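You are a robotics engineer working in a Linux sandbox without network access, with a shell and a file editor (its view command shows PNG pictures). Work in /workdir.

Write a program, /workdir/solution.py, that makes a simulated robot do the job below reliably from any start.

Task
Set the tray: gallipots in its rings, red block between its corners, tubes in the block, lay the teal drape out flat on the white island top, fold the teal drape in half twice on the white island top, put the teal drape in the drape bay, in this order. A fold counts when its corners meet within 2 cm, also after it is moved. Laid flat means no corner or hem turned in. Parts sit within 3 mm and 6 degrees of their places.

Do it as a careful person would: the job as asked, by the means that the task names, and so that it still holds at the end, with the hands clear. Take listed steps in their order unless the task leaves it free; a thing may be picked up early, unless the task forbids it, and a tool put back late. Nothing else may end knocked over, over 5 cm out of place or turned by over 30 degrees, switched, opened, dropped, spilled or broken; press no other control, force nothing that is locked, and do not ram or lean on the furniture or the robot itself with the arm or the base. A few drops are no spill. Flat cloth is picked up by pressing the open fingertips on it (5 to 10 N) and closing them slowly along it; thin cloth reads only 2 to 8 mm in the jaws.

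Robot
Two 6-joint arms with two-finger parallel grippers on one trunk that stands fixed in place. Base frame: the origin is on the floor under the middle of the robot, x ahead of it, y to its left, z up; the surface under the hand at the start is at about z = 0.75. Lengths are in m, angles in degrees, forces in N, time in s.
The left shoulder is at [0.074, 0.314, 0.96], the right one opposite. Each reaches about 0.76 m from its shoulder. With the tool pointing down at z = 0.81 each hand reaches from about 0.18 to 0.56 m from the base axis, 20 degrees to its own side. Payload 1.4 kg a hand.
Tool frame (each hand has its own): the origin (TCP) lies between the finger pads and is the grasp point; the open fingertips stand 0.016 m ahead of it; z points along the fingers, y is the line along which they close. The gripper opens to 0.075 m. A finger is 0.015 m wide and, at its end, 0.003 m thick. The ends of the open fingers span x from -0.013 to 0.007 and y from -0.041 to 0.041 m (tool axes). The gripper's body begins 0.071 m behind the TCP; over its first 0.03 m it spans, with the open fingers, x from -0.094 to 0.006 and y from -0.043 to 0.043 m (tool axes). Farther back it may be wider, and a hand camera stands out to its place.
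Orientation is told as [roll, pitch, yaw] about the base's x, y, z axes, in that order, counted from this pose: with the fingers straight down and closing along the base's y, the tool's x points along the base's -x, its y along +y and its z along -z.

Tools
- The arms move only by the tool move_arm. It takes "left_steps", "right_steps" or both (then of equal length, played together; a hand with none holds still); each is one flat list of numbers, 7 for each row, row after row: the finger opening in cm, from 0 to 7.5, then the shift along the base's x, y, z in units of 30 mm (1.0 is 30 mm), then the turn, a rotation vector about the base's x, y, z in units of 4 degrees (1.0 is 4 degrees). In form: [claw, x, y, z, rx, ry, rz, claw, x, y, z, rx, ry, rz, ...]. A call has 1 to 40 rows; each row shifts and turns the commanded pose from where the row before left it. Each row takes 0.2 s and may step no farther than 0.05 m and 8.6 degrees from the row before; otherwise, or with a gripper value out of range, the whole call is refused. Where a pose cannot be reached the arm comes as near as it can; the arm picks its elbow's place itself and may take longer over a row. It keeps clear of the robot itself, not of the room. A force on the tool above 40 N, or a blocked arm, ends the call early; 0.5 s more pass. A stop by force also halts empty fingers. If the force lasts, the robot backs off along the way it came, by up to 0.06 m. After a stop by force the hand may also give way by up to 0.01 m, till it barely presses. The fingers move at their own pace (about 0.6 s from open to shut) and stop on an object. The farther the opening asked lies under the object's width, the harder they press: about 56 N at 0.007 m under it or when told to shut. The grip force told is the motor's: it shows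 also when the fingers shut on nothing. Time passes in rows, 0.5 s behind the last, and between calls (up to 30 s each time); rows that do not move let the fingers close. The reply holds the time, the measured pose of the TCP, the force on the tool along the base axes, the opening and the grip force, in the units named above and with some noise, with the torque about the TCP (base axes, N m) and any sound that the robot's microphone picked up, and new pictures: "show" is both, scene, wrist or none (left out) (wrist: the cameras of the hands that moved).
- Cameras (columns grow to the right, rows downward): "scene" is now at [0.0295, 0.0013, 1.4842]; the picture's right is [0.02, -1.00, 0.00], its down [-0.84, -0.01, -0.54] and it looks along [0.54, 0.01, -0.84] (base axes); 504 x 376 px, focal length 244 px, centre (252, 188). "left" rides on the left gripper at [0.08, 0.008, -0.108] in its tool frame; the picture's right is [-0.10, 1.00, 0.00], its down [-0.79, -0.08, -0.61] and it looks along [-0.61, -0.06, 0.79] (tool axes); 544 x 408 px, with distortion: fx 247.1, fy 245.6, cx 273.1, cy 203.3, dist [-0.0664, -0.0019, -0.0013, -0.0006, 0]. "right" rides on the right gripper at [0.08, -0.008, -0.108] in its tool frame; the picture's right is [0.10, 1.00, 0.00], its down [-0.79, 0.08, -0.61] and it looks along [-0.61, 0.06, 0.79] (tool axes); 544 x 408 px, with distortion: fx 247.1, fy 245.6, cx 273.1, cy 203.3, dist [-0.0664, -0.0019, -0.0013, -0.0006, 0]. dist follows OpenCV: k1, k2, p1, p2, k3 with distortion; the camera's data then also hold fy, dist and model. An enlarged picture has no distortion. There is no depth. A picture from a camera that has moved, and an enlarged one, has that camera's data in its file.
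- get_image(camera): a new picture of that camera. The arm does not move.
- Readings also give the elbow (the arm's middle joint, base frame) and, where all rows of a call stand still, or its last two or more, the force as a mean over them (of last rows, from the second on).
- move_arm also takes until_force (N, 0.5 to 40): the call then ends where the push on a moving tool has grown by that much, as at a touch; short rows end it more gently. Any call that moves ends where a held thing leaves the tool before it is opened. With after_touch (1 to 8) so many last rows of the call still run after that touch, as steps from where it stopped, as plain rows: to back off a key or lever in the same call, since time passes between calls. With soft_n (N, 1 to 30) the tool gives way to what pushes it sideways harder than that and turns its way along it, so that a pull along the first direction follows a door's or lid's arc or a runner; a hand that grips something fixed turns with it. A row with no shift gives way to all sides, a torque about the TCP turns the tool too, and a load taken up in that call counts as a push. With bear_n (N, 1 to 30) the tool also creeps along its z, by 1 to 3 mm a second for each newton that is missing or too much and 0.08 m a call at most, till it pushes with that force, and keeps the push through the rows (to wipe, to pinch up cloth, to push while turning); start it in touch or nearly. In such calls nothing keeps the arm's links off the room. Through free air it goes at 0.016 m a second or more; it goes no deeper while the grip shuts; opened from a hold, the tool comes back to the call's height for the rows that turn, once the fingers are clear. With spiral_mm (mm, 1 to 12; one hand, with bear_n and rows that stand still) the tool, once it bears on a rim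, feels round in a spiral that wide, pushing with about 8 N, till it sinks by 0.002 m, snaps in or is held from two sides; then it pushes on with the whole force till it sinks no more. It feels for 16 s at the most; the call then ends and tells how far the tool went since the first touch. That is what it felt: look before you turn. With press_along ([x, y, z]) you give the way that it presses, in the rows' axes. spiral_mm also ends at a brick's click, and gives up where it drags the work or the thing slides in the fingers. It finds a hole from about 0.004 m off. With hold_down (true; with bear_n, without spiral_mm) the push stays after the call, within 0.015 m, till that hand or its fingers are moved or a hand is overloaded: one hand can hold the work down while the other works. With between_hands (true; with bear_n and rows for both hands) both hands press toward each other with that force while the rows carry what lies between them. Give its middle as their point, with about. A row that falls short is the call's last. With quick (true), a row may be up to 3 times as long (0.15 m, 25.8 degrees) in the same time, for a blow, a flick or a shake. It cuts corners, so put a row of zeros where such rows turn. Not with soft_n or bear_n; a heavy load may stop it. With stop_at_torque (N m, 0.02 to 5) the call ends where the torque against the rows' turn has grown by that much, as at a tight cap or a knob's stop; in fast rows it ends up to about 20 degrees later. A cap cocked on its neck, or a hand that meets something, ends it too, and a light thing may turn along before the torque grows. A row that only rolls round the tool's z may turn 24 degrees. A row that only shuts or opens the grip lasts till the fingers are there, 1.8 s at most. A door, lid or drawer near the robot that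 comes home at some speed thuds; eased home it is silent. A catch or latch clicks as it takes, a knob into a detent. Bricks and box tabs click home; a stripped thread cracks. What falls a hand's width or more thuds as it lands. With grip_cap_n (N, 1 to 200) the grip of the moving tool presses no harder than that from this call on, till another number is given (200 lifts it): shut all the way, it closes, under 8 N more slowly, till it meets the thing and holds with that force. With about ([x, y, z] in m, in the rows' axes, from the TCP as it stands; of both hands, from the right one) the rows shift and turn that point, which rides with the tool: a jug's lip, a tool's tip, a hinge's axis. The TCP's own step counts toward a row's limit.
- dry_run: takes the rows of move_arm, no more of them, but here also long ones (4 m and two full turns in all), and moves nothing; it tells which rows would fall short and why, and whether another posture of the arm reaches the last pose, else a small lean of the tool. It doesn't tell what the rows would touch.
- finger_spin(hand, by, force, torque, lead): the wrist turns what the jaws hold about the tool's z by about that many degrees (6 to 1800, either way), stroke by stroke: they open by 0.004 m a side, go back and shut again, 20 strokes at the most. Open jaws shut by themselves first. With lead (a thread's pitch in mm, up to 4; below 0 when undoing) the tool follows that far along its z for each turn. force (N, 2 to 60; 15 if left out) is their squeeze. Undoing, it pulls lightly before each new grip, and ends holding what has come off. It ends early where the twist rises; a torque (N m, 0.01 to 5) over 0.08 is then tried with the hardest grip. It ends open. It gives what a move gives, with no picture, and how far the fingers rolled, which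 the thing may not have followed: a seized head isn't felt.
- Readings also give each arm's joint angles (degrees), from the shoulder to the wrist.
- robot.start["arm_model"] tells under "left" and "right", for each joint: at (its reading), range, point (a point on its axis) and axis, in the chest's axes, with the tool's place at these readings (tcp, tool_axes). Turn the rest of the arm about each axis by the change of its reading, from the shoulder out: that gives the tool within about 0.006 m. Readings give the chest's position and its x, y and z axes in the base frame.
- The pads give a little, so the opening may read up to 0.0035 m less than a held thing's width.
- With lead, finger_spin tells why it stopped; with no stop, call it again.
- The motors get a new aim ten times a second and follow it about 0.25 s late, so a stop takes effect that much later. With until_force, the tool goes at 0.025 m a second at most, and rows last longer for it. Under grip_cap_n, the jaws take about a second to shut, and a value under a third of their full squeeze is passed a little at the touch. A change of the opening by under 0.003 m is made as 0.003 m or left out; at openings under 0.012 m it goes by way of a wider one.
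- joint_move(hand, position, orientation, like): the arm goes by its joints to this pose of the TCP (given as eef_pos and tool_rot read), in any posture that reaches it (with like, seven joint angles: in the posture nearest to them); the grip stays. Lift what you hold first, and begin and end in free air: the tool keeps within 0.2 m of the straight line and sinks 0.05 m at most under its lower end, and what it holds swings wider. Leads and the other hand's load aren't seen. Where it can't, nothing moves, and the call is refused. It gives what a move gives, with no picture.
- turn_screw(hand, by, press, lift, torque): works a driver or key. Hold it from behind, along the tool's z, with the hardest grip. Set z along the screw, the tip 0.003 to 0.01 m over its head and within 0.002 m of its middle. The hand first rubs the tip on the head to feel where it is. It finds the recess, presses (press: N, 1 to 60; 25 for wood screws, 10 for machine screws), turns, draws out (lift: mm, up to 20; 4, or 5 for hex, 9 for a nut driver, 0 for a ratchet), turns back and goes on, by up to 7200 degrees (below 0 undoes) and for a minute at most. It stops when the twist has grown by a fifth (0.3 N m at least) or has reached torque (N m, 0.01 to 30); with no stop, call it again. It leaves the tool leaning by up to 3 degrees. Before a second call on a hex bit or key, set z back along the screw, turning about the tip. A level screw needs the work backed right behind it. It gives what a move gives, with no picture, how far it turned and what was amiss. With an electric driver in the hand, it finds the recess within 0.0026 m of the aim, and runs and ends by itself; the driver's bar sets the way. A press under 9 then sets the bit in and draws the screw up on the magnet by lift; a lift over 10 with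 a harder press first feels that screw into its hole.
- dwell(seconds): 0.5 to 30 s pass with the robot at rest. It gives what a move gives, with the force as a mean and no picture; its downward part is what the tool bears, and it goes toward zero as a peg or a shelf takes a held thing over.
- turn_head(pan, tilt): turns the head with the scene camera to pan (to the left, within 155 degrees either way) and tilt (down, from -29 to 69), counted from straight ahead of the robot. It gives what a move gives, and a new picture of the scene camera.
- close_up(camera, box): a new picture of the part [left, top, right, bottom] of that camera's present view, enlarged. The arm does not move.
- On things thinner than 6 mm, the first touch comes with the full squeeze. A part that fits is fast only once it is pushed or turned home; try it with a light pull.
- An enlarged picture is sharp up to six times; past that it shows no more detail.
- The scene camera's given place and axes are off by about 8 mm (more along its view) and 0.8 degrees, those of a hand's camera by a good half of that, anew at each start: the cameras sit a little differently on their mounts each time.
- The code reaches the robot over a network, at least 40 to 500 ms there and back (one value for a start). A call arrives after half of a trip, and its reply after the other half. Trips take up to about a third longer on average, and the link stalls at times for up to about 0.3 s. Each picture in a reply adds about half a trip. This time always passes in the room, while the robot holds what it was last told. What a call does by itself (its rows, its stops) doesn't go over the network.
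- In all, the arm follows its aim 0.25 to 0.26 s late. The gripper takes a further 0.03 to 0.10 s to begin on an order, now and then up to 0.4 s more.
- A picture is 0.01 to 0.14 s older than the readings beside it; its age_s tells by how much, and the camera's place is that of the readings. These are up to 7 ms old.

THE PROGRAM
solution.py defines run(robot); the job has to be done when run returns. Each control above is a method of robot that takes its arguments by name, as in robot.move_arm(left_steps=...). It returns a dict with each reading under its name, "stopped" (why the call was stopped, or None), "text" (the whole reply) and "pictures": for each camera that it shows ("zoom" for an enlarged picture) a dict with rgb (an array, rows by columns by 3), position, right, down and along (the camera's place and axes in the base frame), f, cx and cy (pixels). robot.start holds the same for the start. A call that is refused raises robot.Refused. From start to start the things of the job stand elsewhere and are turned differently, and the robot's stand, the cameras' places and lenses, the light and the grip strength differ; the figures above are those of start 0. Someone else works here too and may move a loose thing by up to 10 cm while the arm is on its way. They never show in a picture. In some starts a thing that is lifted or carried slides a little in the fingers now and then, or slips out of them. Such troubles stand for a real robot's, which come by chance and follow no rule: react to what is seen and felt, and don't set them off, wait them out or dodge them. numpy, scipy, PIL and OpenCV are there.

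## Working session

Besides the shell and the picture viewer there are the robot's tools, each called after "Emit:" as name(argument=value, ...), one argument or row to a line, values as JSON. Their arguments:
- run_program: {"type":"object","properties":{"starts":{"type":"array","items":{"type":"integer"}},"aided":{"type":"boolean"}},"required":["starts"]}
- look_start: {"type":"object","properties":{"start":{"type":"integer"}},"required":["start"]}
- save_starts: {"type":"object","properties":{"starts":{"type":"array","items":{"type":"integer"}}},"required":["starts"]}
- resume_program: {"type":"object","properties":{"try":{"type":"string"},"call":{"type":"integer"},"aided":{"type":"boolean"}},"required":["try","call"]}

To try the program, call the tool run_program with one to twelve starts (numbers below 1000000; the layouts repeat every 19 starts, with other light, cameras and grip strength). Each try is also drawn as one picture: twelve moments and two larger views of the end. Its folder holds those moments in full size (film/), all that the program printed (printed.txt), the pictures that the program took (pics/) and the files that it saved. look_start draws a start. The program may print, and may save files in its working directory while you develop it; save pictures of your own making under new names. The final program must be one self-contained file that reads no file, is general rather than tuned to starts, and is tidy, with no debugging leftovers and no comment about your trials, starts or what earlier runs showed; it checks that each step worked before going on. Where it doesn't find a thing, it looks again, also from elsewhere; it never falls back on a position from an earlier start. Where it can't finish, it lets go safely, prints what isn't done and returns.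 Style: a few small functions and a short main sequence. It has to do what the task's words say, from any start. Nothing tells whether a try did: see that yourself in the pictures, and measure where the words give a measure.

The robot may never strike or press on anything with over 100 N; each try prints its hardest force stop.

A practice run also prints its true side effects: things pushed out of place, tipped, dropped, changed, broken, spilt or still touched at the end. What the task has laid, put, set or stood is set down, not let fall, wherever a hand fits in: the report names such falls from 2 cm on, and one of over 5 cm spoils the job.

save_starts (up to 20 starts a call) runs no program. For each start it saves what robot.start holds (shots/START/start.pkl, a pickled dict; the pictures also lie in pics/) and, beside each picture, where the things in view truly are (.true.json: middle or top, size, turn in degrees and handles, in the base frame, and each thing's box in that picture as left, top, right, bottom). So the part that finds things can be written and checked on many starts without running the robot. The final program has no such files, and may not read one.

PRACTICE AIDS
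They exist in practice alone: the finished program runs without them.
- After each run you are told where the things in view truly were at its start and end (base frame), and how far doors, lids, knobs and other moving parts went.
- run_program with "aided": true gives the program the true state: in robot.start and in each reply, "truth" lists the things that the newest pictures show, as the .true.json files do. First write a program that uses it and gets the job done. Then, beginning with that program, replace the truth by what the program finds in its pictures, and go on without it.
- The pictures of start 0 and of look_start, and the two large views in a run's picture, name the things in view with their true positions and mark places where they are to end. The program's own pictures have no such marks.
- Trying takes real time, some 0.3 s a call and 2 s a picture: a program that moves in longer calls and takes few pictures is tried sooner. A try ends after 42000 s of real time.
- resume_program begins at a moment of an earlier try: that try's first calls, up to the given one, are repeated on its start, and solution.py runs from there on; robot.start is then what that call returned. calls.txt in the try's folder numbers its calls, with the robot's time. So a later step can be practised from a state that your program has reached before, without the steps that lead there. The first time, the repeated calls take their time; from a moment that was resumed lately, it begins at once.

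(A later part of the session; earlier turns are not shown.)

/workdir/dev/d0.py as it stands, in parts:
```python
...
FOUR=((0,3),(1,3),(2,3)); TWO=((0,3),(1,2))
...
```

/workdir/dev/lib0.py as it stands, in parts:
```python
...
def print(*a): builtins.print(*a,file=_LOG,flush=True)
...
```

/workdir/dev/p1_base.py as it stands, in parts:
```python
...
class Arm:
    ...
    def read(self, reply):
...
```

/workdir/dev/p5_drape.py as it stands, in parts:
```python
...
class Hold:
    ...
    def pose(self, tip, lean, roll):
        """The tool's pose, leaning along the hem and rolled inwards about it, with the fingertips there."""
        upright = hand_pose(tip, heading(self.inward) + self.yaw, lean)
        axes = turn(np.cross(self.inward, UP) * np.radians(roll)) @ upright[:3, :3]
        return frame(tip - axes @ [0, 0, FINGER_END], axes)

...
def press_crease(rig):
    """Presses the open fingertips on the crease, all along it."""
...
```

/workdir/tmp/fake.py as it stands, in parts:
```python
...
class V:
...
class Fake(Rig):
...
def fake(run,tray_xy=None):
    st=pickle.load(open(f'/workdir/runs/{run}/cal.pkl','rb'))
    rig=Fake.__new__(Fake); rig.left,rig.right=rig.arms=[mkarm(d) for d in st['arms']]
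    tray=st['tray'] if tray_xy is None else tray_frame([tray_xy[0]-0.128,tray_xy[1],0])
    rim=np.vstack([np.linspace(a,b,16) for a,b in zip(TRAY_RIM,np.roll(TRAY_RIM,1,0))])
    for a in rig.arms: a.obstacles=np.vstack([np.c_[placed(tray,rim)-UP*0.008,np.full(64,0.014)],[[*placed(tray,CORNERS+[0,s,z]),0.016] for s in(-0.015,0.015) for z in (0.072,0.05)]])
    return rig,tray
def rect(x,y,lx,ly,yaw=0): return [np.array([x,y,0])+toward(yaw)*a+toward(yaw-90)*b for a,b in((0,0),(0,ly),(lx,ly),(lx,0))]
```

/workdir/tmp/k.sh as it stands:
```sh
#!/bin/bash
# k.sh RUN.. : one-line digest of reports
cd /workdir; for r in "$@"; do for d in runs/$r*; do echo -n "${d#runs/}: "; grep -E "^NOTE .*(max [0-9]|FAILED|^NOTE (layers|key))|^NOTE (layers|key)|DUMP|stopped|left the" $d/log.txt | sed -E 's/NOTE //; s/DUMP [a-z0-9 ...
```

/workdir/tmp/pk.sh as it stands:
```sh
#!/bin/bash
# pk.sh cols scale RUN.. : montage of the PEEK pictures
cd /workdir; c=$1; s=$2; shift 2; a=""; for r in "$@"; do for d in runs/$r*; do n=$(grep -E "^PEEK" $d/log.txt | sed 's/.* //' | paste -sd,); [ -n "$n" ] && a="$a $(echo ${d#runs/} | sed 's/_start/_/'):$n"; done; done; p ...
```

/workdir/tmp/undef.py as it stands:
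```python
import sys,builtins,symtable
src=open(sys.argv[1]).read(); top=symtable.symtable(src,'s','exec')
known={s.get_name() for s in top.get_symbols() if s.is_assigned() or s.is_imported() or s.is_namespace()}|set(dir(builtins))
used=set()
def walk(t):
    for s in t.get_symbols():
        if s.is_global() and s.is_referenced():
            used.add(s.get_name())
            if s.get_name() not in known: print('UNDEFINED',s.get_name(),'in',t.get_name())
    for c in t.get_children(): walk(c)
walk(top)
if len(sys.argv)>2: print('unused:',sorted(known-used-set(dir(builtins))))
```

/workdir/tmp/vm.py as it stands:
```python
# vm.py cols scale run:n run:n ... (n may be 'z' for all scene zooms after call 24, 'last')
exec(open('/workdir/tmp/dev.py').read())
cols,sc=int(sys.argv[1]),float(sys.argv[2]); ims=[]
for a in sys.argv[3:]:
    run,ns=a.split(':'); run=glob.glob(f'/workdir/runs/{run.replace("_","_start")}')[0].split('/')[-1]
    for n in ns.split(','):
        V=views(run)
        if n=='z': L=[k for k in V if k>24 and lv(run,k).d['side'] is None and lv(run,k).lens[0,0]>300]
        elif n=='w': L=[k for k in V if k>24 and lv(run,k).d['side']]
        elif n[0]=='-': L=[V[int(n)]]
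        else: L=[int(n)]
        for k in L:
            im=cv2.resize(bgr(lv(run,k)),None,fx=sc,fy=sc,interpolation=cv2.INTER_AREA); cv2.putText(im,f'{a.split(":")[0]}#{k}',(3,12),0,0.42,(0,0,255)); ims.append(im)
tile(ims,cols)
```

```bash
cd /workdir && sed -i 's/if s.get_name() not in known:/if s.get_name() not in known|{"STATE"}:/' tmp/undef.py && cat > tmp/t6.py <<'E'
exec(open('/workdir/tmp/fake.py').read())
Fake.call=lambda s,*a,**k: None
Fake.zoom=lambda s,*a,**k: V()
def corners(rig=None): pass
exec([l for l in open('/workdir/dev/d0.py') if l.startswith('P=')][0]); FOUR=0; FREE=[0]
def pairs(*a): pass
def note_release(rig,ends): print('release',[h.arm.pose[:3,2].round(2) for h in ends],end='')
def note_free(*a): pass
_sc=sight_corner
def sight_corner(p,g,a,i,d): return g if sys._getframe(1).f_code.co_name in('fold','free_corners') else _sc(p,g,a,i,d)
def attempt(name,f,*a):
    t=time.time()
    try: f(*a); print('  ',name,'ok %.1fs'%(time.time()-t))
    except Failed as e:
        import traceback; print('  ',name,'FAILED',e,[fr.name for fr in traceback.extract_tb(e.__traceback__)][1:])
def log(*a):
    if 'gather' in a[0]: print(a[1],a[4],end=' ')
for run,xy in (('036_start14',(.428,.08)),('036_start5',(.478,.13)),('036_start17',(.428,.23)),('036_start5',(.478,.23))):
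    print('\n',run,xy); y0=xy[1]-.13
    nr=max(.24,xy[0]-.203)
    for name,f,c in (('spread',spread,rect(.3,y0-.09,.21,.353)),('fold1',fold_once,rect(max(.262,xy[0]-.202),y0-.037,.41,.353)),('press',lambda r,t:press_crease(r),rect(nr,y0-.037,.2,.353)),('turn',turn_strip,rect(nr,y0-.037,.205,.353)),('fold2',fold_again,rect(.313,y0-.063,.353,.205)),
        ('press2',lambda r,t:press_crease(r),rect(nr,y0-.063,.17,.205)),('turn2',turn_packet,rect(nr,y0-.063,.175,.205)),('stow',stow,rect(.315,y0-.062,.205,.177))):
        if sys.argv[1:] and name not in sys.argv[1:]: continue
        rig,tray=fake(run,xy); CL[0]=c; attempt(name,f,rig,tray)
E
python3 tmp/t6.py spread fold1 fold2 stow 2>&1 | cut -c1-150
```

```text
 036_start14 (0.428, 0.08)
release [array([ 0.31, -0.  , -0.95]), array([ 0.58,  0.1 , -0.8 ])]   right stand -0.003 obstacle 0.291 carry<let_go<spread<attempt
   spread ok 4.0s
release [array([ 0.31, -0.1 , -0.95]), array([-0.41, -0.  , -0.91])]   fold1 ok 3.2s
r 42 l 36 release [array([-0.15, -0.42, -0.9 ]), array([-0.33,  0.42, -0.85])]   fold2 ok 3.2s
r 42 l 36 release [array([ 0.42, -0.42, -0.81]), array([ 0.42,  0.42, -0.81])]   stow ok 2.5s

 036_start5 (0.478, 0.13)
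   left J3 36 scoop<spread<attempt
release [array([ 0.5 ,  0.  , -0.87]), array([ 0.59, -0.  , -0.81])]   spread ok 1.9s
release [array([ 0.31,  0.  , -0.95]), array([-0.31, -0.  , -0.95])]   fold1 ok 2.2s
r 42 l 42 release [array([-0.15, -0.42, -0.9 ]), array([-0.33,  0.42, -0.85])]   fold2 ok 1.4s
r 42 l 42 release [array([ 0.42, -0.42, -0.81]), array([ 0.42,  0.42, -0.81])]   stow ok 4.2s

 036_start17 (0.428, 0.23)
release [array([ 0.41,  0.  , -0.91]), array([ 0.41, -0.  , -0.91])]   spread ok 1.4s
release [array([-0.21, -0.  , -0.98]), array([-0.41,  0.  , -0.91])]   fold1 ok 1.2s
r 36 l 36 release [array([-0.42, -0.42, -0.81]), array([-0.42,  0.42, -0.81])]   fold2 ok 1.1s
r 42 l 36 release [array([ 0.42, -0.42, -0.81]), array([ 0.42,  0.42, -0.81])]   stow ok 3.2s

 036_start5 (0.478, 0.23)
release [array([ 0.5 ,  0.  , -0.87]), array([ 0.5 , -0.  , -0.87])]   spread ok 1.2s
release [array([-0.1 , -0.  , -0.99]), array([-0.31,  0.  , -0.95])]   fold1 ok 1.7s
r 42 l 42 release [array([-0.33, -0.42, -0.85]), array([-0.33,  0.42, -0.85])]   fold2 ok 1.3s
r 42 l 42 release [array([ 0.42, -0.42, -0.81]), array([ 0.42,  0.42, -0.81])]   stow ok 5.9s
```

Emit:
run_program(
  starts=[0,2,3,10,11,14],
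  aided=true,
)

```text
start 0: the program ran to its end; ended at 469 s after 239 calls; force stops 0; side effects: none; picture: runs/077_start0/film.png
truly, at the start (base frame, m): steel gallipot middle [0.287, 0.375, 0.765], turned -32.0 degrees; steel gallipot middle [0.36, 0.375, 0.765], turned -90.0 degrees; red tube block middle [0.425, 0.362, 0.764], turned -100.0 degrees; flushing tube middle [0.519, 0.37, 0.794], turned -107.0 degrees; flushing tube middle [0.561, 0.357, 0.794], turned -107.0 degrees; teal drape middle [0.434, -0.245, 0.756], its own corners [[0.354, -0.088, 0.751], [0.28, -0.433, 0.751], [0.496, -0.38, 0.751], [0.569, -0.05, 0.751]], 48% lying open; white island top top [0.475, -0.165, 0.75], turned -90.0 degrees; drape bay top [0.486, 0.18, 0.754], turned -90.0 degrees; transfer tray middle [0.428, 0.18, 0.76], turned -90.0 degrees; island labels drawer middle [0.36, 0.115, 0.617], slid to 0.0 (shut 0.0, open 0.361); white tube stand middle [0.54, 0.363, 0.763], turned -107.0 degrees
truly, at the end (base frame, m): steel gallipot middle [0.287, 0.375, 0.765], turned -32.0 degrees; steel gallipot middle [0.36, 0.375, 0.765], turned -90.0 degrees; red tube block middle [0.425, 0.362, 0.764], turned -100.0 degrees; flushing tube middle [0.519, 0.37, 0.794], turned -107.0 degrees; flushing tube middle [0.561, 0.357, 0.794], turned -107.0 degrees; teal drape middle [0.49, 0.166, 0.773], its own corners [[0.5, 0.044, 0.78], [0.406, 0.078, 0.785], [0.379, 0.106, 0.797], [0.45, 0.254, 0.755]], 24% lying open; white island top top [0.475, -0.165, 0.75], turned -90.0 degrees; drape bay top [0.486, 0.18, 0.754], turned -90.0 degrees; island denuding drawer middle [0.36, -0.495, 0.617], slid to 0.0 (shut 0.0, open 0.361); yellow carry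 incubator lid middle [0.329, -0.905, 0.913], turned to -0.0 degrees (shut 0.0, open 95.0); yellow carry incubator middle [0.34, -0.905, 0.838], turned 90.0 degrees; white tube stand middle [0.54, 0.363, 0.763], turned -107.0 degrees
truly, parts that move: island labels drawer slides from 0 (shut) to 361 (open) mm: 0 at the start, 0 to 0 on the way, 0 at the end; island denuding drawer slides from 0 (shut) to 361 (open) mm: 0 at the start, 0 to 0 on the way, 0 at the end; yellow carry incubator lid turns from 0 (shut) to 95 (open) degrees: -0 at the start, -0 to -0 on the way, -0 at the end; island tissue drawer slides from 0 (shut) to 361 (open) mm: 0 at the start, 0 to 0 on the way, 0 at the end; yellow carry incubator power switch turns from -11 (shut) to 11 (open) degrees: -11 at the start, -11 to -11 on the way, -11 at the end; island fourth cable flap turns from 0 (shut) to 95 (open) degrees: -0 at the start, -0 to -0 on the way, -0 at the end; island blocks drawer slides from 0 (shut) to 361 (open) mm: 0 at the start, 0 to 0 on the way, 0 at the end

start 2: the program ran to its end; ended at 456 s after 250 calls; force stops 0; side effects: none; picture: runs/077_start2/film.png
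truly, at the start (base frame, m): steel gallipot middle [0.286, 0.352, 0.765], turned -104.0 degrees; steel gallipot middle [0.37, 0.327, 0.765], turned -84.0 degrees; red tube block middle [0.484, 0.326, 0.764], turned -111.0 degrees; flushing tube middle [0.573, 0.314, 0.794], turned -62.0 degrees; flushing tube middle [0.612, 0.335, 0.794], turned -62.0 degrees; teal drape middle [0.353, -0.274, 0.756], its own corners [[0.236, -0.142, 0.751], [0.249, -0.494, 0.751], [0.446, -0.39, 0.751], [0.435, -0.053, 0.751]], 48% lying open; white island top top [0.475, -0.215, 0.75], turned -90.0 degrees; drape bay top [0.486, 0.13, 0.754], turned -90.0 degrees; transfer tray middle [0.428, 0.13, 0.76], turned -90.0 degrees; island labels drawer middle [0.36, 0.065, 0.617], slid to 0.0 (shut 0.0, open 0.361); white tube stand middle [0.593, 0.324, 0.763], turned -62.0 degrees
truly, at the end (base frame, m): steel gallipot middle [0.286, 0.352, 0.765], turned -104.0 degrees; steel gallipot middle [0.37, 0.327, 0.765], turned -84.0 degrees; red tube block middle [0.484, 0.326, 0.764], turned -111.0 degrees; flushing tube middle [0.573, 0.314, 0.794], turned -62.0 degrees; flushing tube middle [0.612, 0.335, 0.794], turned -62.0 degrees; teal drape middle [0.491, 0.156, 0.77], its own corners [[0.473, 0.154, 0.755], [0.388, 0.046, 0.755], [0.388, 0.065, 0.774], [0.507, 0.154, 0.757]], 26% lying open; white island top top [0.475, -0.215, 0.75], turned -90.0 degrees; drape bay top [0.486, 0.13, 0.754], turned -90.0 degrees; island denuding drawer middle [0.36, -0.545, 0.617], slid to 0.0 (shut 0.0, open 0.361)
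truly, parts that move: island labels drawer slides from 0 (shut) to 361 (open) mm: 0 at the start, 0 to 0 on the way, 0 at the end; island denuding drawer slides from 0 (shut) to 361 (open) mm: 0 at the start, 0 to 0 on the way, 0 at the end; yellow carry incubator lid turns from 0 (shut) to 95 (open) degrees: -0 at the start, -0 to -0 on the way, -0 at the end; island tissue drawer slides from 0 (shut) to 361 (open) mm: 0 at the start, 0 to 0 on the way, 0 at the end; island blocks drawer slides from 0 (shut) to 361 (open) mm: 0 at the start, 0 to 0 on the way, 0 at the end; island fourth cable flap turns from 0 (shut) to 95 (open) degrees: -0 at the start, -0 to -0 on the way, -0 at the end

start 3: the program ran to its end; ended at 555 s after 251 calls; force stops 0; side effects: none; picture: runs/077_start3/film.png
truly, at the start (base frame, m): steel gallipot middle [0.314, 0.423, 0.765], turned 122.0 degrees; steel gallipot middle [0.399, 0.449, 0.765], turned -63.0 degrees; red tube block middle [0.531, 0.421, 0.764], turned -99.0 degrees; flushing tube middle [0.629, 0.447, 0.794], turned -86.0 degrees; flushing tube middle [0.673, 0.45, 0.794], turned -86.0 degrees; teal drape middle [0.429, -0.178, 0.756], its own corners [[0.363, -0.015, 0.751], [0.259, -0.352, 0.751], [0.479, -0.318, 0.751], [0.58, 0.004, 0.751]], 47% lying open; white island top top [0.525, -0.115, 0.75], turned -90.0 degrees; drape bay top [0.536, 0.23, 0.754], turned -90.0 degrees; transfer tray middle [0.478, 0.23, 0.76], turned -90.0 degrees; island labels drawer middle [0.41, 0.165, 0.617], slid to 0.0 (shut 0.0, open 0.361)
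truly, at the end (base frame, m): steel gallipot middle [0.314, 0.423, 0.765], turned 122.0 degrees; steel gallipot middle [0.399, 0.449, 0.765], turned -63.0 degrees; red tube block middle [0.531, 0.421, 0.764], turned -99.0 degrees; flushing tube middle [0.629, 0.447, 0.794], turned -86.0 degrees; flushing tube middle [0.673, 0.45, 0.794], turned -86.0 degrees; teal drape middle [0.529, 0.242, 0.765], its own corners [[0.45, 0.102, 0.772], [0.45, 0.232, 0.759], [0.43, 0.274, 0.783], [0.446, 0.108, 0.755]], 31% lying open; white island top top [0.525, -0.115, 0.75], turned -90.0 degrees; drape bay top [0.536, 0.23, 0.754], turned -90.0 degrees; yellow carry incubator lid middle [0.379, -0.855, 0.913], turned to -0.0 degrees (shut 0.0, open 95.0); yellow carry incubator middle [0.39, -0.855, 0.838], turned 90.0 degrees; island denuding drawer middle [0.41, -0.445, 0.617], slid to 0.0 (shut 0.0, open 0.361); yellow carry incubator latch middle [0.497, -0.855, 0.933], turned to 0.0 degrees (shut 0.0, open 90.0); transfer tray middle [0.478, 0.23, 0.76], turned -90.0 degrees
truly, parts that move: island labels drawer slides from 0 (shut) to 361 (open) mm: 0 at the start, 0 to 0 on the way, 0 at the end; yellow carry incubator lid turns from 0 (shut) to 95 (open) degrees: -0 at the start, -0 to -0 on the way, -0 at the end; island denuding drawer slides from 0 (shut) to 361 (open) mm: 0 at the start, 0 to 0 on the way, 0 at the end; island tissue drawer slides from 0 (shut) to 361 (open) mm: 0 at the start, 0 to 0 on the way, 0 at the end; island blocks drawer slides from 0 (shut) to 361 (open) mm: 0 at the start, 0 to 0 on the way, 0 at the end; yellow carry incubator latch turns from 0 (shut) to 90 (open) degrees: 0 at the start, 0 to 0 on the way, 0 at the end; yellow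 carry incubator power switch turns from -11 (shut) to 11 (open) degrees: -11 at the start, -11 to -11 on the way, -11 at the end; island fourth cable flap turns from 0 (shut) to 95 (open) degrees: -0 at the start, -0 to -0 on the way, -0 at the end

start 10: the program ran to its end; ended at 451 s after 236 calls; force stops 0; side effects: none; picture: runs/077_start10/film.png
truly, at the start (base frame, m): steel gallipot middle [0.323, 0.312, 0.765], turned 144.0 degrees; steel gallipot middle [0.421, 0.3, 0.765], turned -82.0 degrees; red tube block middle [0.497, 0.337, 0.764], turned -100.0 degrees; flushing tube middle [0.571, 0.342, 0.794], turned -99.0 degrees; flushing tube middle [0.615, 0.335, 0.794], turned -99.0 degrees; teal drape middle [0.485, -0.261, 0.756], its own corners [[0.338, -0.164, 0.751], [0.444, -0.501, 0.751], [0.605, -0.347, 0.751], [0.507, -0.026, 0.751]], 47% lying open; white island top top [0.525, -0.215, 0.75], turned -90.0 degrees; drape bay top [0.536, 0.13, 0.754], turned -90.0 degrees; transfer tray middle [0.478, 0.13, 0.76], turned -90.0 degrees; island labels drawer middle [0.41, 0.065, 0.617], slid to 0.0 (shut 0.0, open 0.361); white tube stand middle [0.593, 0.339, 0.763], turned -99.0 degrees
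truly, at the end (base frame, m): steel gallipot middle [0.323, 0.312, 0.765], turned 144.0 degrees; steel gallipot middle [0.421, 0.3, 0.765], turned -82.0 degrees; red tube block middle [0.497, 0.337, 0.764], turned -100.0 degrees; flushing tube middle [0.571, 0.342, 0.794], turned -99.0 degrees; flushing tube middle [0.615, 0.335, 0.794], turned -99.0 degrees; teal drape middle [0.528, 0.15, 0.773], its own corners [[0.514, 0.195, 0.755], [0.435, 0.069, 0.77], [0.427, 0.058, 0.755], [0.556, 0.234, 0.765]], 22% lying open; white island top top [0.525, -0.215, 0.75], turned -90.0 degrees; drape bay top [0.536, 0.13, 0.754], turned -90.0 degrees; island denuding drawer middle [0.41, -0.545, 0.617], slid to 0.0 (shut 0.0, open 0.361)
truly, parts that move: island labels drawer slides from 0 (shut) to 361 (open) mm: 0 at the start, 0 to 0 on the way, 0 at the end; island denuding drawer slides from 0 (shut) to 361 (open) mm: 0 at the start, 0 to 0 on the way, 0 at the end; island tissue drawer slides from 0 (shut) to 361 (open) mm: 0 at the start, 0 to 0 on the way, 0 at the end; island blocks drawer slides from 0 (shut) to 361 (open) mm: 0 at the start, 0 to 0 on the way, 0 at the end; island third cable flap turns from 0 (shut) to 95 (open) degrees: -0 at the start, -0 to -0 on the way, -0 at the end; island fourth cable flap turns from 0 (shut) to 95 (open) degrees: -0 at the start, -0 to -0 on the way, -0 at the end

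start 11: the program ran to its end; ended at 464 s after 246 calls; force stops 0; side effects: none; picture: runs/077_start11/film.png
truly, at the start (base frame, m): steel gallipot middle [0.26, 0.421, 0.765], turned 161.0 degrees; steel gallipot middle [0.35, 0.411, 0.765], turned -94.0 degrees; red tube block middle [0.465, 0.419, 0.764], turned 109.0 degrees; flushing tube middle [0.581, 0.422, 0.794], turned -111.0 degrees; flushing tube middle [0.623, 0.407, 0.794], turned -111.0 degrees; teal drape middle [0.469, -0.171, 0.756], its own corners [[0.376, -0.021, 0.751], [0.332, -0.371, 0.751], [0.543, -0.3, 0.751], [0.587, 0.035, 0.751]], 47% lying open; white island top top [0.475, -0.115, 0.75], turned -90.0 degrees; drape bay top [0.486, 0.23, 0.754], turned -90.0 degrees; transfer tray middle [0.428, 0.23, 0.76], turned -90.0 degrees; white tube stand middle [0.602, 0.414, 0.763], turned -111.0 degrees; island labels drawer middle [0.36, 0.165, 0.617], slid to 0.0 (shut 0.0, open 0.361)
truly, at the end (base frame, m): steel gallipot middle [0.26, 0.421, 0.765], turned 161.0 degrees; steel gallipot middle [0.35, 0.411, 0.765], turned -94.0 degrees; red tube block middle [0.465, 0.419, 0.764], turned 109.0 degrees; flushing tube middle [0.581, 0.422, 0.794], turned -111.0 degrees; flushing tube middle [0.623, 0.407, 0.794], turned -111.0 degrees; teal drape middle [0.489, 0.26, 0.766], its own corners [[0.385, 0.134, 0.756], [0.424, 0.222, 0.756], [0.403, 0.249, 0.756], [0.471, 0.153, 0.769]], 29% lying open; white island top top [0.475, -0.115, 0.75], turned -90.0 degrees; drape bay top [0.486, 0.23, 0.754], turned -90.0 degrees; yellow carry incubator lid middle [0.329, -0.855, 0.913], turned to -0.0 degrees (shut 0.0, open 95.0); yellow carry incubator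 middle [0.34, -0.855, 0.838], turned 90.0 degrees; island denuding drawer middle [0.36, -0.445, 0.617], slid to 0.0 (shut 0.0, open 0.361); yellow carry incubator latch middle [0.447, -0.855, 0.933], turned to 0.0 degrees (shut 0.0, open 90.0); transfer tray middle [0.428, 0.23, 0.76], turned -90.0 degrees
truly, parts that move: island labels drawer slides from 0 (shut) to 361 (open) mm: 0 at the start, 0 to 0 on the way, 0 at the end; island denuding drawer slides from 0 (shut) to 361 (open) mm: 0 at the start, 0 to 0 on the way, 0 at the end; yellow carry incubator lid turns from 0 (shut) to 95 (open) degrees: -0 at the start, -0 to -0 on the way, -0 at the end; yellow carry incubator latch turns from 0 (shut) to 90 (open) degrees: 0 at the start, 0 to 0 on the way, 0 at the end; island tissue drawer slides from 0 (shut) to 361 (open) mm: 0 at the start, 0 to 0 on the way, 0 at the end; island fourth cable flap turns from 0 (shut) to 95 (open) degrees: -0 at the start, -0 to -0 on the way, -0 at the end; island blocks drawer slides from 0 (shut) to 361 (open) mm: 0 at the start, 0 to 0 on the way, 0 at the end; island third cable flap turns from 0 (shut) to 95 (open) degrees: -0 at the start, -0 to -0 on the way, -0 at the end

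start 14: the program ran to its end; ended at 536 s after 248 calls; force stops 0; side effects: none; picture: runs/077_start14/film.png
truly, at the start (base frame, m): steel gallipot middle [0.297, 0.261, 0.765], turned -72.0 degrees; steel gallipot middle [0.381, 0.255, 0.765], turned 105.0 degrees; red tube block middle [0.491, 0.275, 0.764], turned -83.0 degrees; flushing tube middle [0.564, 0.294, 0.794], turned -93.0 degrees; flushing tube middle [0.608, 0.292, 0.794], turned -93.0 degrees; teal drape middle [0.379, -0.332, 0.756], its own corners [[0.26, -0.202, 0.751], [0.279, -0.554, 0.751], [0.473, -0.445, 0.751], [0.458, -0.109, 0.751]], 47% lying open; white island top top [0.475, -0.265, 0.75], turned -90.0 degrees; drape bay top [0.486, 0.08, 0.754], turned -90.0 degrees; transfer tray middle [0.428, 0.08, 0.76], turned -90.0 degrees; island labels drawer middle [0.36, 0.015, 0.617], slid to 0.0 (shut 0.0, open 0.361); white tube stand middle [0.586, 0.293, 0.763], turned -93.0 degrees
truly, at the end (base frame, m): steel gallipot middle [0.297, 0.261, 0.765], turned -72.0 degrees; steel gallipot middle [0.381, 0.255, 0.765], turned 105.0 degrees; red tube block middle [0.491, 0.275, 0.764], turned -83.0 degrees; flushing tube middle [0.564, 0.294, 0.794], turned -93.0 degrees; flushing tube middle [0.608, 0.292, 0.794], turned -93.0 degrees; teal drape middle [0.486, 0.072, 0.771], its own corners [[0.405, 0.013, 0.755], [0.383, 0.018, 0.8], [0.374, 0.027, 0.779], [0.515, 0.167, 0.756]], 21% lying open; white island top top [0.475, -0.265, 0.75], turned -90.0 degrees; drape bay top [0.486, 0.08, 0.754], turned -90.0 degrees; island denuding drawer middle [0.36, -0.595, 0.617], slid to 0.0 (shut 0.0, open 0.361)
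truly, parts that move: island labels drawer slides from 0 (shut) to 361 (open) mm: 0 at the start, 0 to 0 on the way, 0 at the end; island denuding drawer slides from 0 (shut) to 361 (open) mm: 0 at the start, 0 to 0 on the way, 0 at the end; island blocks drawer slides from 0 (shut) to 361 (open) mm: 0 at the start, 0 to 0 on the way, 0 at the end; island fourth cable flap turns from 0 (shut) to 95 (open) degrees: -0 at the start, -0 to -0 on the way, -0 at the end; island third cable flap turns from 0 (shut) to 95 (open) degrees: -0 at the start, -0 to -0 on the way, -0 at the end
```

```bash
cd /workdir; tmp/k.sh 077; tmp/pk.sh 8 0.46 077
```

```text
077_start0: @21;flat [[5 349 5] [27 246 -2]] max 349;@56;fold1 [[5 -14 10] [10 -51 14]] max 53;@89;pressed [[6 -14 5] [9 -53 10]] max 54;@124;turned [[-12 -8 4] [-49 -23 3]] max 54;@138;key gather r 0.002 lean 42 [9. 8.];key gather l 0.0039 lean 36 [20. 12.];fold2 [[-13 -7 2] [27 31 33] [47 26 0]] max 68;@173;pressed2 [[-13 -8 2] [33 33 33] [47 27 1]] max 69;@194;turned2 [[-10 14 1] [44 -30 20] [41 -55 11]] max 86;@208;key gather r 0.0035 lean 42 [16. 26.];#221 move_arm t=420.2 stopped in row 6 (left hand): the held thing left the tool; the commanded pose is now the measured one;key gather l 0.0027 lean 42 [17. 15.];held [[-6 6 2] [50 -49 49] [48 -49 49]] max 91;over [[-38 -226 -114] [-29 -153 119] [-31 -154 117]] max 255;bay [[50 -210 25] [-44 -176 30] [-71 -148 42]] max 217;@239;
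077_start10: @21;flat [[-9 352 -1] [-11 356 0]] max 356;@54;fold1 [[9 -7 8] [3 -2 8]] max 13;@87;pressed [[11 -7 8] [4 -2 8]] max 15;@120;turned [[-6 -11 8] [-3 0 11]] max 14;@134;key gather r 0.0018 lean 42 [13. 14.];key gather l 0.0026 lean 36 [11. 14.];fold2 [[-6 -14 2] [13 5 29] [13 -7 7]] max 38;@167;pressed2 [[-6 -14 2] [13 6 28] [14 -5 3]] max 37;@190;turned2 [[-15 3 3] [0 -1 14] [-10 -14 0]] max 21;@204;key gather r 0.0047 lean 42 [17. 23.];key gather l 0.0047 lean 36 [18. 18.];held [[-15 -2 5] [14 -1 28] [7 -12 13]] max 37;over [[-37 -27 6] [-19 -163 131] [-22 -174 114]] max 209;bay [[-42 -39 -10] [-121 -165 5] [-129 -176 -10]] max 218;@236;
077_start11: @21;flat [[-8 339 10] [-12 357 1]] max 357;@56;fold1 [[9 -5 4] [-5 11 13]] max 17;@89;pressed [[14 -6 -1] [-6 11 13]] max 18;@122;turned [[-5 -15 1] [6 12 13]] max 18;@138;#145 move_arm t=273.0 stopped in row 5 (right hand): the held thing left the tool; the commanded pose is now the measured one;key gather r 0.0031 lean 42 [14. 15.];key gather l 0.003 lean 18 [17. 14.];fold2 [[-3 -15 3] [-114 -8 3] [-146 -10 14]] max 147;@174;pressed2 [[-3 -15 3] [-114 -8 3] [-146 -22 8]] max 147;@195;turned2 [[-15 2 2] [0 102 17] [-9 122 7]] max 122;@209;#216 move_arm t=397.9 stopped in row 7 (right hand): the held thing left the tool; the commanded pose is now the measured one;key gather r 0.0034 lean 42 [25. 19.];key gather l 0.0034 lean 24 [22. 13.];held [[0 -3 2] [-2 102 10] [-15 131 4]] max 134;over [[-2 4 2] [17 102 3] [5 137 -2]] max 137;bay [[-86 -19 -13] [-47 69 -13] [-68 96 -13]] max 118;@246;
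077_start14: @21;flat [[0 355 0] [-1 357 0]] max 357;@62;fold1 [[2 -12 7] [3 -3 4]] max 14;@95;pressed [[13 -13 5] [2 -4 4]] max 19;@128;turned [[-11 -16 3] [-4 -1 6]] max 19;@144;#151 move_arm t=321.4 stopped in row 4 (right hand): the held thing left the tool; the commanded pose is now the measured one;key gather r 0.0029 lean 42 [13. 13.];#158 move_arm t=341.6 stopped in row 5 (left hand): the held thing left the tool; the commanded pose is now the measured one;key gather l 0.0029 lean 36 [17. 16.];fold2 [[-12 -21 0] [-19 -8 33] [-30 -15 34]] max 47;@179;pressed2 [[-13 -21 0] [-22 -9 33] [-33 -17 32]] max 49;@200;turned2 [[-21 6 0] [-24 25 25] [-26 25 17]] max 42;@214;key gather r 0.0048 lean 42 [17. 28.];key gather l 0.0083 lean 30 [11. 14.];held [[-14 16 8] [-12 19 49] [-13 18 22]] max 53;over [[-22 -147 151] [-17 -145 194] [-22 -145 166]] max 242;bay [[-110 -154 -1] [-132 -149 44] [-141 -140 23]] max 203;@248;
077_start2: @21;flat [[22 352 6] [22 356 0]] max 356;@62;fold1 [[8 -13 0] [2 -3 5]] max 15;@95;pressed [[12 -14 0] [2 -2 5]] max 18;@128;turned [[-11 -15 0] [-2 0 4]] max 18;@144;key gather r 0.002 lean 42 [14. 13.];key gather l 0.0025 lean 18 [15. 16.];fold2 [[-10 -15 0] [38 -3 5] [-6 -10 17]] max 49;@179;pressed2 [[-10 -15 0] [38 -2 7] [-5 -9 15]] max 50;@200;turned2 [[-19 5 0] [-3 -39 5] [-14 2 8]] max 47;@214;key gather r 0.0032 lean 42 [21. 26.];key gather l 0.0032 lean 24 [12. 11.];held [[-14 -3 6] [1 -20 15] [5 -3 20]] max 25;over [[-27 2 26] [-7 -140 128] [-2 -123 131]] max 189;bay [[-34 0 -2] [-119 -108 -2] [-119 -89 17]] max 160;@250;
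077_start3: @25;flat [[9 345 6] [5 356 0]] max 356;@65;fold1 [[11 -6 0] [11 -4 3]] max 12;@98;pressed [[15 -6 0] [12 -4 3]] max 16;@131;turned [[-5 -17 0] [-4 -8 0]] max 17;@145;key gather r 0.0025 lean 42 [ 8. 16.];key gather l 0.0023 lean 18 [13. 17.];fold2 [[-6 -22 0] [-146 -20 6] [-179 -24 17]] max 181;@180;pressed2 [[-6 -22 0] [-145 -22 7] [-180 -33 11]] max 183;@201;turned2 [[-23 6 0] [-17 135 31] [-28 161 14]] max 164;@215;key gather r 0.0067 lean 42 [20. 19.];key gather l 0.0038 lean 24 [ 4. 22.];held [[-8 -10 8] [-26 122 24] [-33 167 51]] max 183;over [[-12 -4 0] [-14 114 -1] [7 155 36]] max 164;bay [[4 -6 17] [4 124 4] [-16 166 28]] max 173;@251;
```

View /workdir/tmp/m.png

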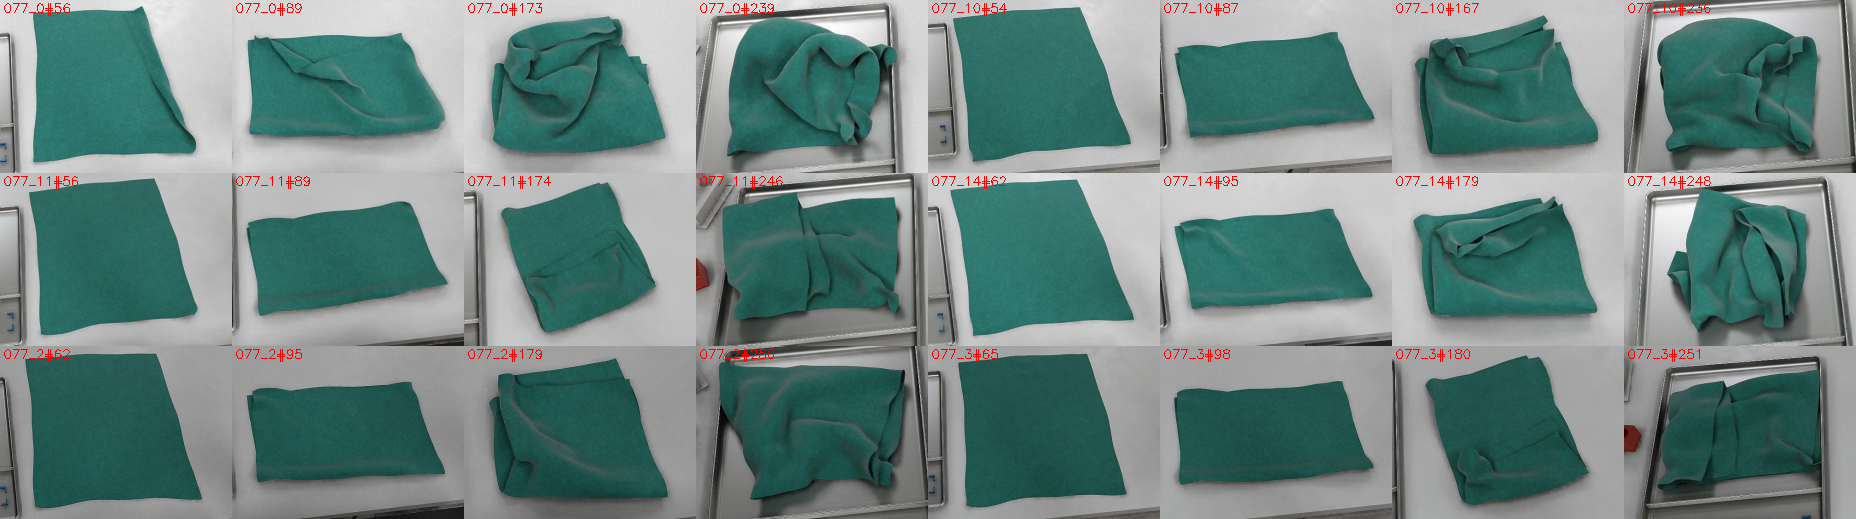

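```bash
cd /workdir; grep -E "^#1(5[0-9]|6[0-9]|7[0-9]) |NOTE (free|release|closer)" runs/077_start2/log.txt | sed -n '9,60p' | sed -E 's/err \[[^]]*\]\[[^]]*\] F\[[^]]*\]//g' | cut -c1-170 | grep -E "get_image|NOTE|close_up"; python3 tmp/vm.py 4 0.8 077_2:148,162,165,168,172,179 077_10:167 077_14:179
```

```text
NOTE free left ([1, 0], [15, 0])
NOTE closer 0.0089
NOTE release [([-36, -18, 28], 'took', [27, 12], 'z', [0.3, -0.01, -0.95], 'y', [0.95, -0.05, 0.3]), ([-33, 25, 26], 'took', [26, 16], 'z', [-0.3, 0.02, -0.95], 'y', [0.9
#154 get_image t=None {'camera': 'left'} taken
#162 get_image t=None {'camera': 'right'} taken
NOTE free right None
#163 get_image t=None {'camera': 'left'} taken
NOTE free left None
NOTE closer 0
#165 get_image t=None {'camera': 'right'} taken
NOTE free right ([-28, 1], [-1, -17])
#166 get_image t=None {'camera': 'left'} taken
NOTE free left ([38, 14], [10, 197])
NOTE closer 0.0083
#168 get_image t=None {'camera': 'right'} taken
NOTE free right None
#169 get_image t=None {'camera': 'left'} taken
NOTE free left ([5, 3], [16, 199])
NOTE closer 0.0113
#173 get_image t=None {'camera': 'scene'} taken
NOTE release [([-23, -41, 32], 'took', [15, 15], 'z', [-0.36, -0.52, -0.78], 'y', [-0.75, 0.65, -0.09]), ([-25, 24, 29], 'took', [14, 14], 'z', [-0.36, 0.44, -0.82], 'y',
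#179 close_up t=None {'camera': 'scene', 'box': [245, 183, 343, 256]}
NOTE release [([416, 203, 766], 'took', [12, 12], 'z', [0.42, -0.42, -0.81], 'y', [0.7, 0.71, 0.0]), ([418, 61, 768], 'took', [23, 23], 'z', [0.45, 0.42, -0.79], 'y', [-0Traceback (most recent call last):
  File "/workdir/tmp/vm.py", line 13, in <module>
    im=cv2.resize(bgr(lv(run,k)),None,fx=sc,fy=sc,interpolation=cv2.INTER_AREA); cv2.putText(im,f'{a.split(":")[0]}#{k}',(3,12),0,0.42,(0,0,255)); ims.append(im)
                      ~~^^^^^^^
  File "<string>", line 6, in lv
FileNotFoundError: [Errno 2] No such file or directory: '/workdir/runs/077_start2/view_172.pkl'
```

```bash
cd /workdir && python3 tmp/vm.py 4 0.8 077_2:148,162,165,168,166,179 077_10:167 077_14:179
```

```text
(no output)
```

View /workdir/tmp/m.png

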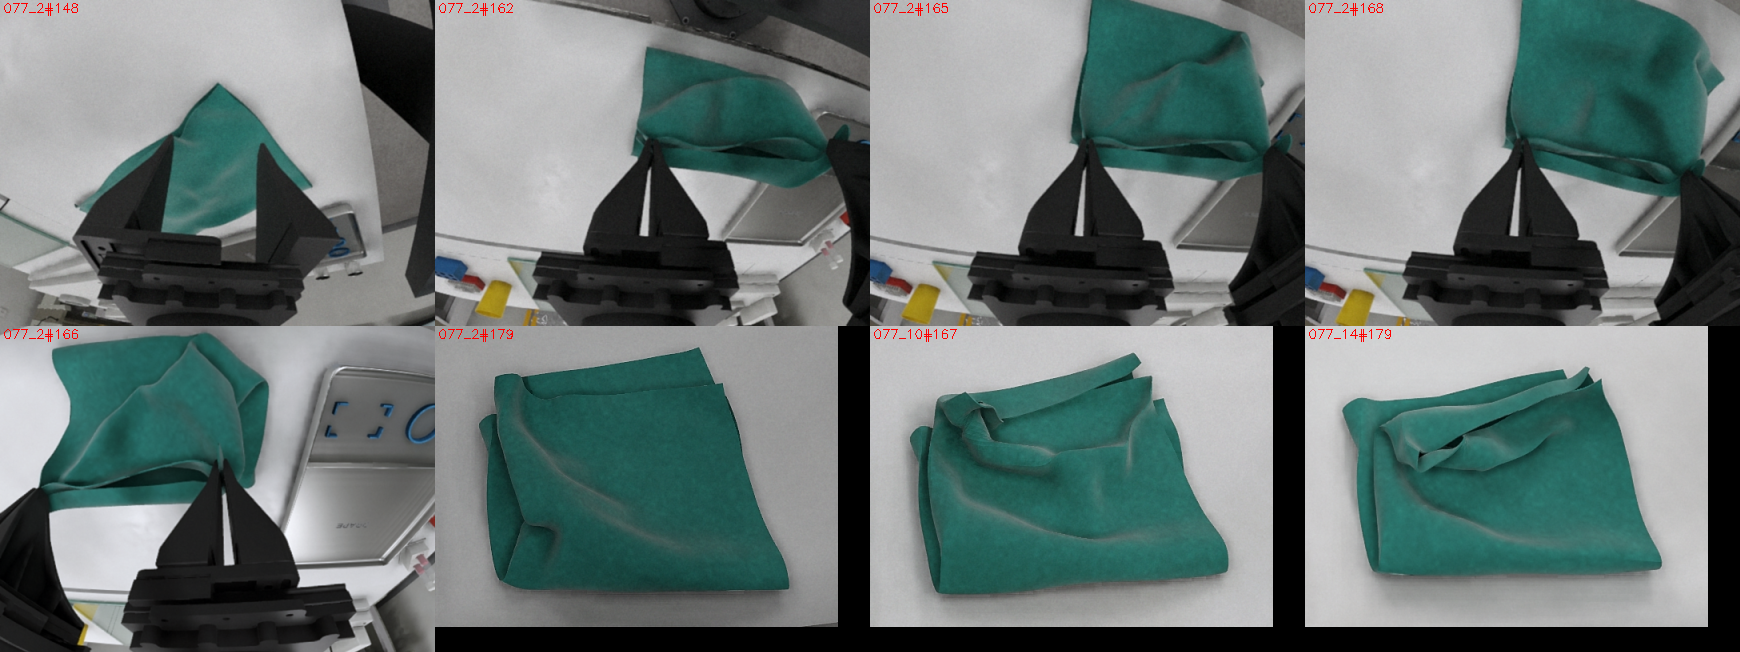

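```bash
cd /workdir && cat dev/x1.py dev/e30.py; tmp/k.sh 074; grep -hE "NOTE (free|release|scoop|closer)" runs/074*/log.txt | cut -c1-220; for s in 3 11 10 14; do echo $s; sed -n '/DUMP turned at/,/DUMP fold2/p' runs/077_start$s/log.txt | grep -E "NOTE (free|release)" | cut -c6-260 | tr '\n' ';'; echo; done
```

```text
def press_crease(rig,arm,a,b,inward,z,force=8,inset=0.008):
    """pats from a to b with the fingers opened along the crease"""
    way=unit(b-a); L=apart(a,b); op=0.072; n=0
    spots=[]; s=0.008
    while s+op<L-0.008:
        spots.append(s); n+=1; s+=0.025 if n%3 else 0.1
    spots.append(L-0.008-op)
    for s in spots:
        p=level(a+way*(s+op/2)+inward*inset,z)
        h,lean=best_hold(rig,arm,[p],way,0,force)
        pose=h.pose(p,lean,0); arm.opening=op
        if s==spots[0]: rig.travel({arm:shifted(pose,UP*0.04)})
        else: rig.move({arm:[shifted(arm.pose,UP*0.03),shifted(pose,UP*0.03)]},learn=False)
        rig.press(arm,pose,force)
    lift_fingers(rig,[arm]); rest(rig,[arm])
def bc(rig,name,hold=None,a=1,b=2):
    c=corners(rig); s=''
    if hold is not None: s=['tip->',((c[a]-hold.tip)*1000).round().astype(int).tolist()]
    log('NOTE key',name,'B-C',((c[a]-c[b])*1000).round().astype(int).tolist(),'zB,zC',((c[[a,b],2]-TOP)*1000).round().astype(int).tolist(),*s)
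def peek(rig,p,r=0.13):
    v=rig.zoom(p+np.array([[r*.7,r,0],[-r*.7,-r,0]])); log('PEEK',v.n)
def wpeek(rig,arm,p=None,r=0.05):
    p=arm.point if p is None else p
    v=rig.zoom(p+np.array([[r,r,0],[-r,-r,0],[r,-r,0],[-r,r,0]]),arm); log('PEEK',v.n)
def gather(rig, hold, depth=0.014):
    arm, opening, force = hold.arm, 0.065, 12
    place=lambda: level(hold.corner+(hold.along+hold.inward)*hold.taken,TOP)
    for hold.taken in depth+np.array([0, 0.003, 0.006]):
        arm.opening, hold.reach = opening, hold.taken
        view = look_at_hem(rig, hold, 0)
        for _ in range(4):
            lean, _ = hold.ease([place()], 0, rig.hull_beside(arm), [0], force)
            lower = rig.press(arm, hold.pose(place(), lean, 0), force)
            view.refresh()
            hold.sight(view, 0.04)
            if max(abs(lower), apart(hold.tip, place())) < 0.004:
                break
        pose, start = hold.pose(level(hold.tip, TOP), lean, 0), level(hold.tip, TOP)
        widths = np.r_[np.arange(opening - 0.008, 0.0115, -0.008), 0]
        if rig.play({arm: arm.aims([pose] * len(widths), -force * UP)}, {arm: widths}):
            rig.grip([arm], 0)
        rig.move({arm: [shifted(pose, UP * 0.012)]}, speed=0.05, learn=False)
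        log('NOTE key gather', arm.side, arm.width, 'lean', lean)
        if arm.width > 0.0008:
            hold.start, hold.lean = start, lean
            return
        rig.grip([arm], opening)
        rig.move({arm: [shifted(pose, UP * 0.05)]})
    raise Failed("the drape's corner could not be picked up")
def fold2(rig,tray,depth=0.012,H=0.03,ahead=-0.022):
    left,right,across,way=near_corners(rig); bc(rig,'before')
    R=Hold(rig.right,right,-across,0.014,way,0.5,lean=40); gather(rig,R,depth); bc(rig,'gathered',R); wpeek(rig,rig.right)
    L=Hold(rig.left,left,across,0.03,way,-1,lean=25); scoop(rig,L,2,0.03,12)
    holds=[L,R]; near=right[0]; back=0.235-near; half=DRAPE[1]/2-0.03; far=0.42; high=DRAPE[1]+0.28-far
    for dx,z,R.side,R.lean in ((0,0.035,0.5,15),(0,0.07,0.25,-10),(back,half,0,-30),(back,high,0,-30),(back+0.02,half,-0.25,-35)):
        carry(rig,{h:[h.start+h.along*0.004+way*dx+UP*z] for h in holds})
        if z==high: bc(rig,'high',R); wpeek(rig,rig.right,r=0.08)
    free={h:h.corner+way*(far+0.02-near) for h in holds}; L.roll=-12; R.side=-0.5
    def ends(): return {L:level(free[L]+L.along*(L.reach+0.004)-way*(L.taken+0.003),TOP),R:level(free[R]+R.along*0.018+way*ahead,TOP)}
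    for stages in ([],[(0.5,0.68),(0.27,0.44)],[(0.1,0.3)]):
        if stages: carry(rig,{h:e+half*np.array(stages)@[-way,UP] for h,e in ends().items()},speed=0.1)
        for h in holds[::-1]:
            c=sight_corner(teal_outline(rig.look(h.arm)),free[h],h.along,-way,0.06); note_free(h,c,free)
            if c is not None: free[h]=c
        if True: free[R]=level(corners(rig)[3],CLOTH)
    e=ends(); carry(rig,{L:[e[L]+UP*0.02],R:[e[R]+UP*H]},speed=0.08)
    bc(rig,'over',R); pairs(None,'over',FOUR); wpeek(rig,rig.right,r=0.07); log('NOTE key axis',rig.right.pose[:3,2])
    v=rig.look(rig.left); log('PEEK',v.n)
    rig.grip([rig.right],0.06,3); pairs(rig,'opened',FOUR); wpeek(rig,rig.right,r=0.07)
    R.lean=0; carry(rig,{R:[R.tip+UP*0.04-R.along*0.02]}); rest(rig,[rig.right])
    tip_over(rig,[L])
@guarded
def run(robot):
    rig,tray=begin(robot); set_tubes(rig,tray); PROBE[0]=False
    if AT[0]=='pressed': turn_strip(rig,tray); report(rig,'turned',tray)
    fold2(rig,tray); report(rig,'fold2',tray,FOUR); log('PEEK',_N[0])
074_start2: turned [[0 -7 3] [1 5 16]] max 16;@149;key before B-C [1 5 16] zB,zC [17 1];key gather right 0.002 lean 25;key gathered B-C [9 10 18] zB,zC [32 14] tip-> [-8 6 20];key high B-C [19 1 11] zB,zC [229 218] tip-> [-3 4 17];key over B-C [15 -14 -1] zB,zC [42 43] tip-> [2 -11 11];over [[1 -7 3] [-23 8 41] [-38 22 42]] max 62;key axis [-0.3479  0.3799 -0.8571];opened [[1 -6 2] [4 5 2] [-11 6 13]] max 20;fold2 [[1 -7 2] [5 6 3] [-11 10 12]] max 23;@202;
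NOTE scoop left 0.0032 taken 0.0286 reach 0.0272
NOTE free right None
NOTE free left None
NOTE free right None
NOTE free left (array([11.,  8.]), array([ -6., 186.]))
NOTE free right (array([  9., -13.]), array([  9., -13.]))
NOTE free left (array([-1.,  3.]), array([ 42., 172.]))
3
free right None;free left None;free right None;free left None;free right None;free left None;release [([-20, -30, 32], 'took', [15, 15], 'z', [-0.36, -0.53, -0.77], 'y', [-0.78, 0.63, -0.06]), ([-21, 20, 34], 'took', [12, 12], 'z', [-0.43, 0.4, -0.81], 'y', [0.57, 0.82, 0.1])];
11
free right None;free left None;free right None;free left None;free right None;free left None;release [([-20, -26, 34], 'took', [15, 15], 'z', [-0.36, -0.52, -0.77], 'y', [-0.77, 0.63, -0.06]), ([-25, 27, 32], 'took', [15, 15], 'z', [-0.38, 0.45, -0.81], 'y', [0.62, 0.77, 0.14])];
10
free right None;free left None;free right None;free left ([33, 13], [-17, 187]);free right ([-16, -10], [-8, -11]);free left None;release [([-21, -31, 30], 'took', [13, 13], 'z', [-0.03, -0.45, -0.89], 'y', [-0.66, 0.68, -0.32]), ([-24, 18, 27], 'took', [13, 13], 'z', [-0.26, 0.42, -0.87], 'y', [0.65, 0.74, 0.17])];
14
free right None;free left None;free right ([-9, -6], [-7, 4]);free left None;free right ([1, 0], [-6, 5]);free left None;release [([-24, -27, 32], 'took', [16, 16], 'z', [-0.2, -0.49, -0.85], 'y', [-0.71, 0.67, -0.21]), ([-23, 21, 28], 'took', [13, 13], 'z', [-0.33, 0.46, -0.82], 'y', [0.7, 0.7, 0.11])];
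```

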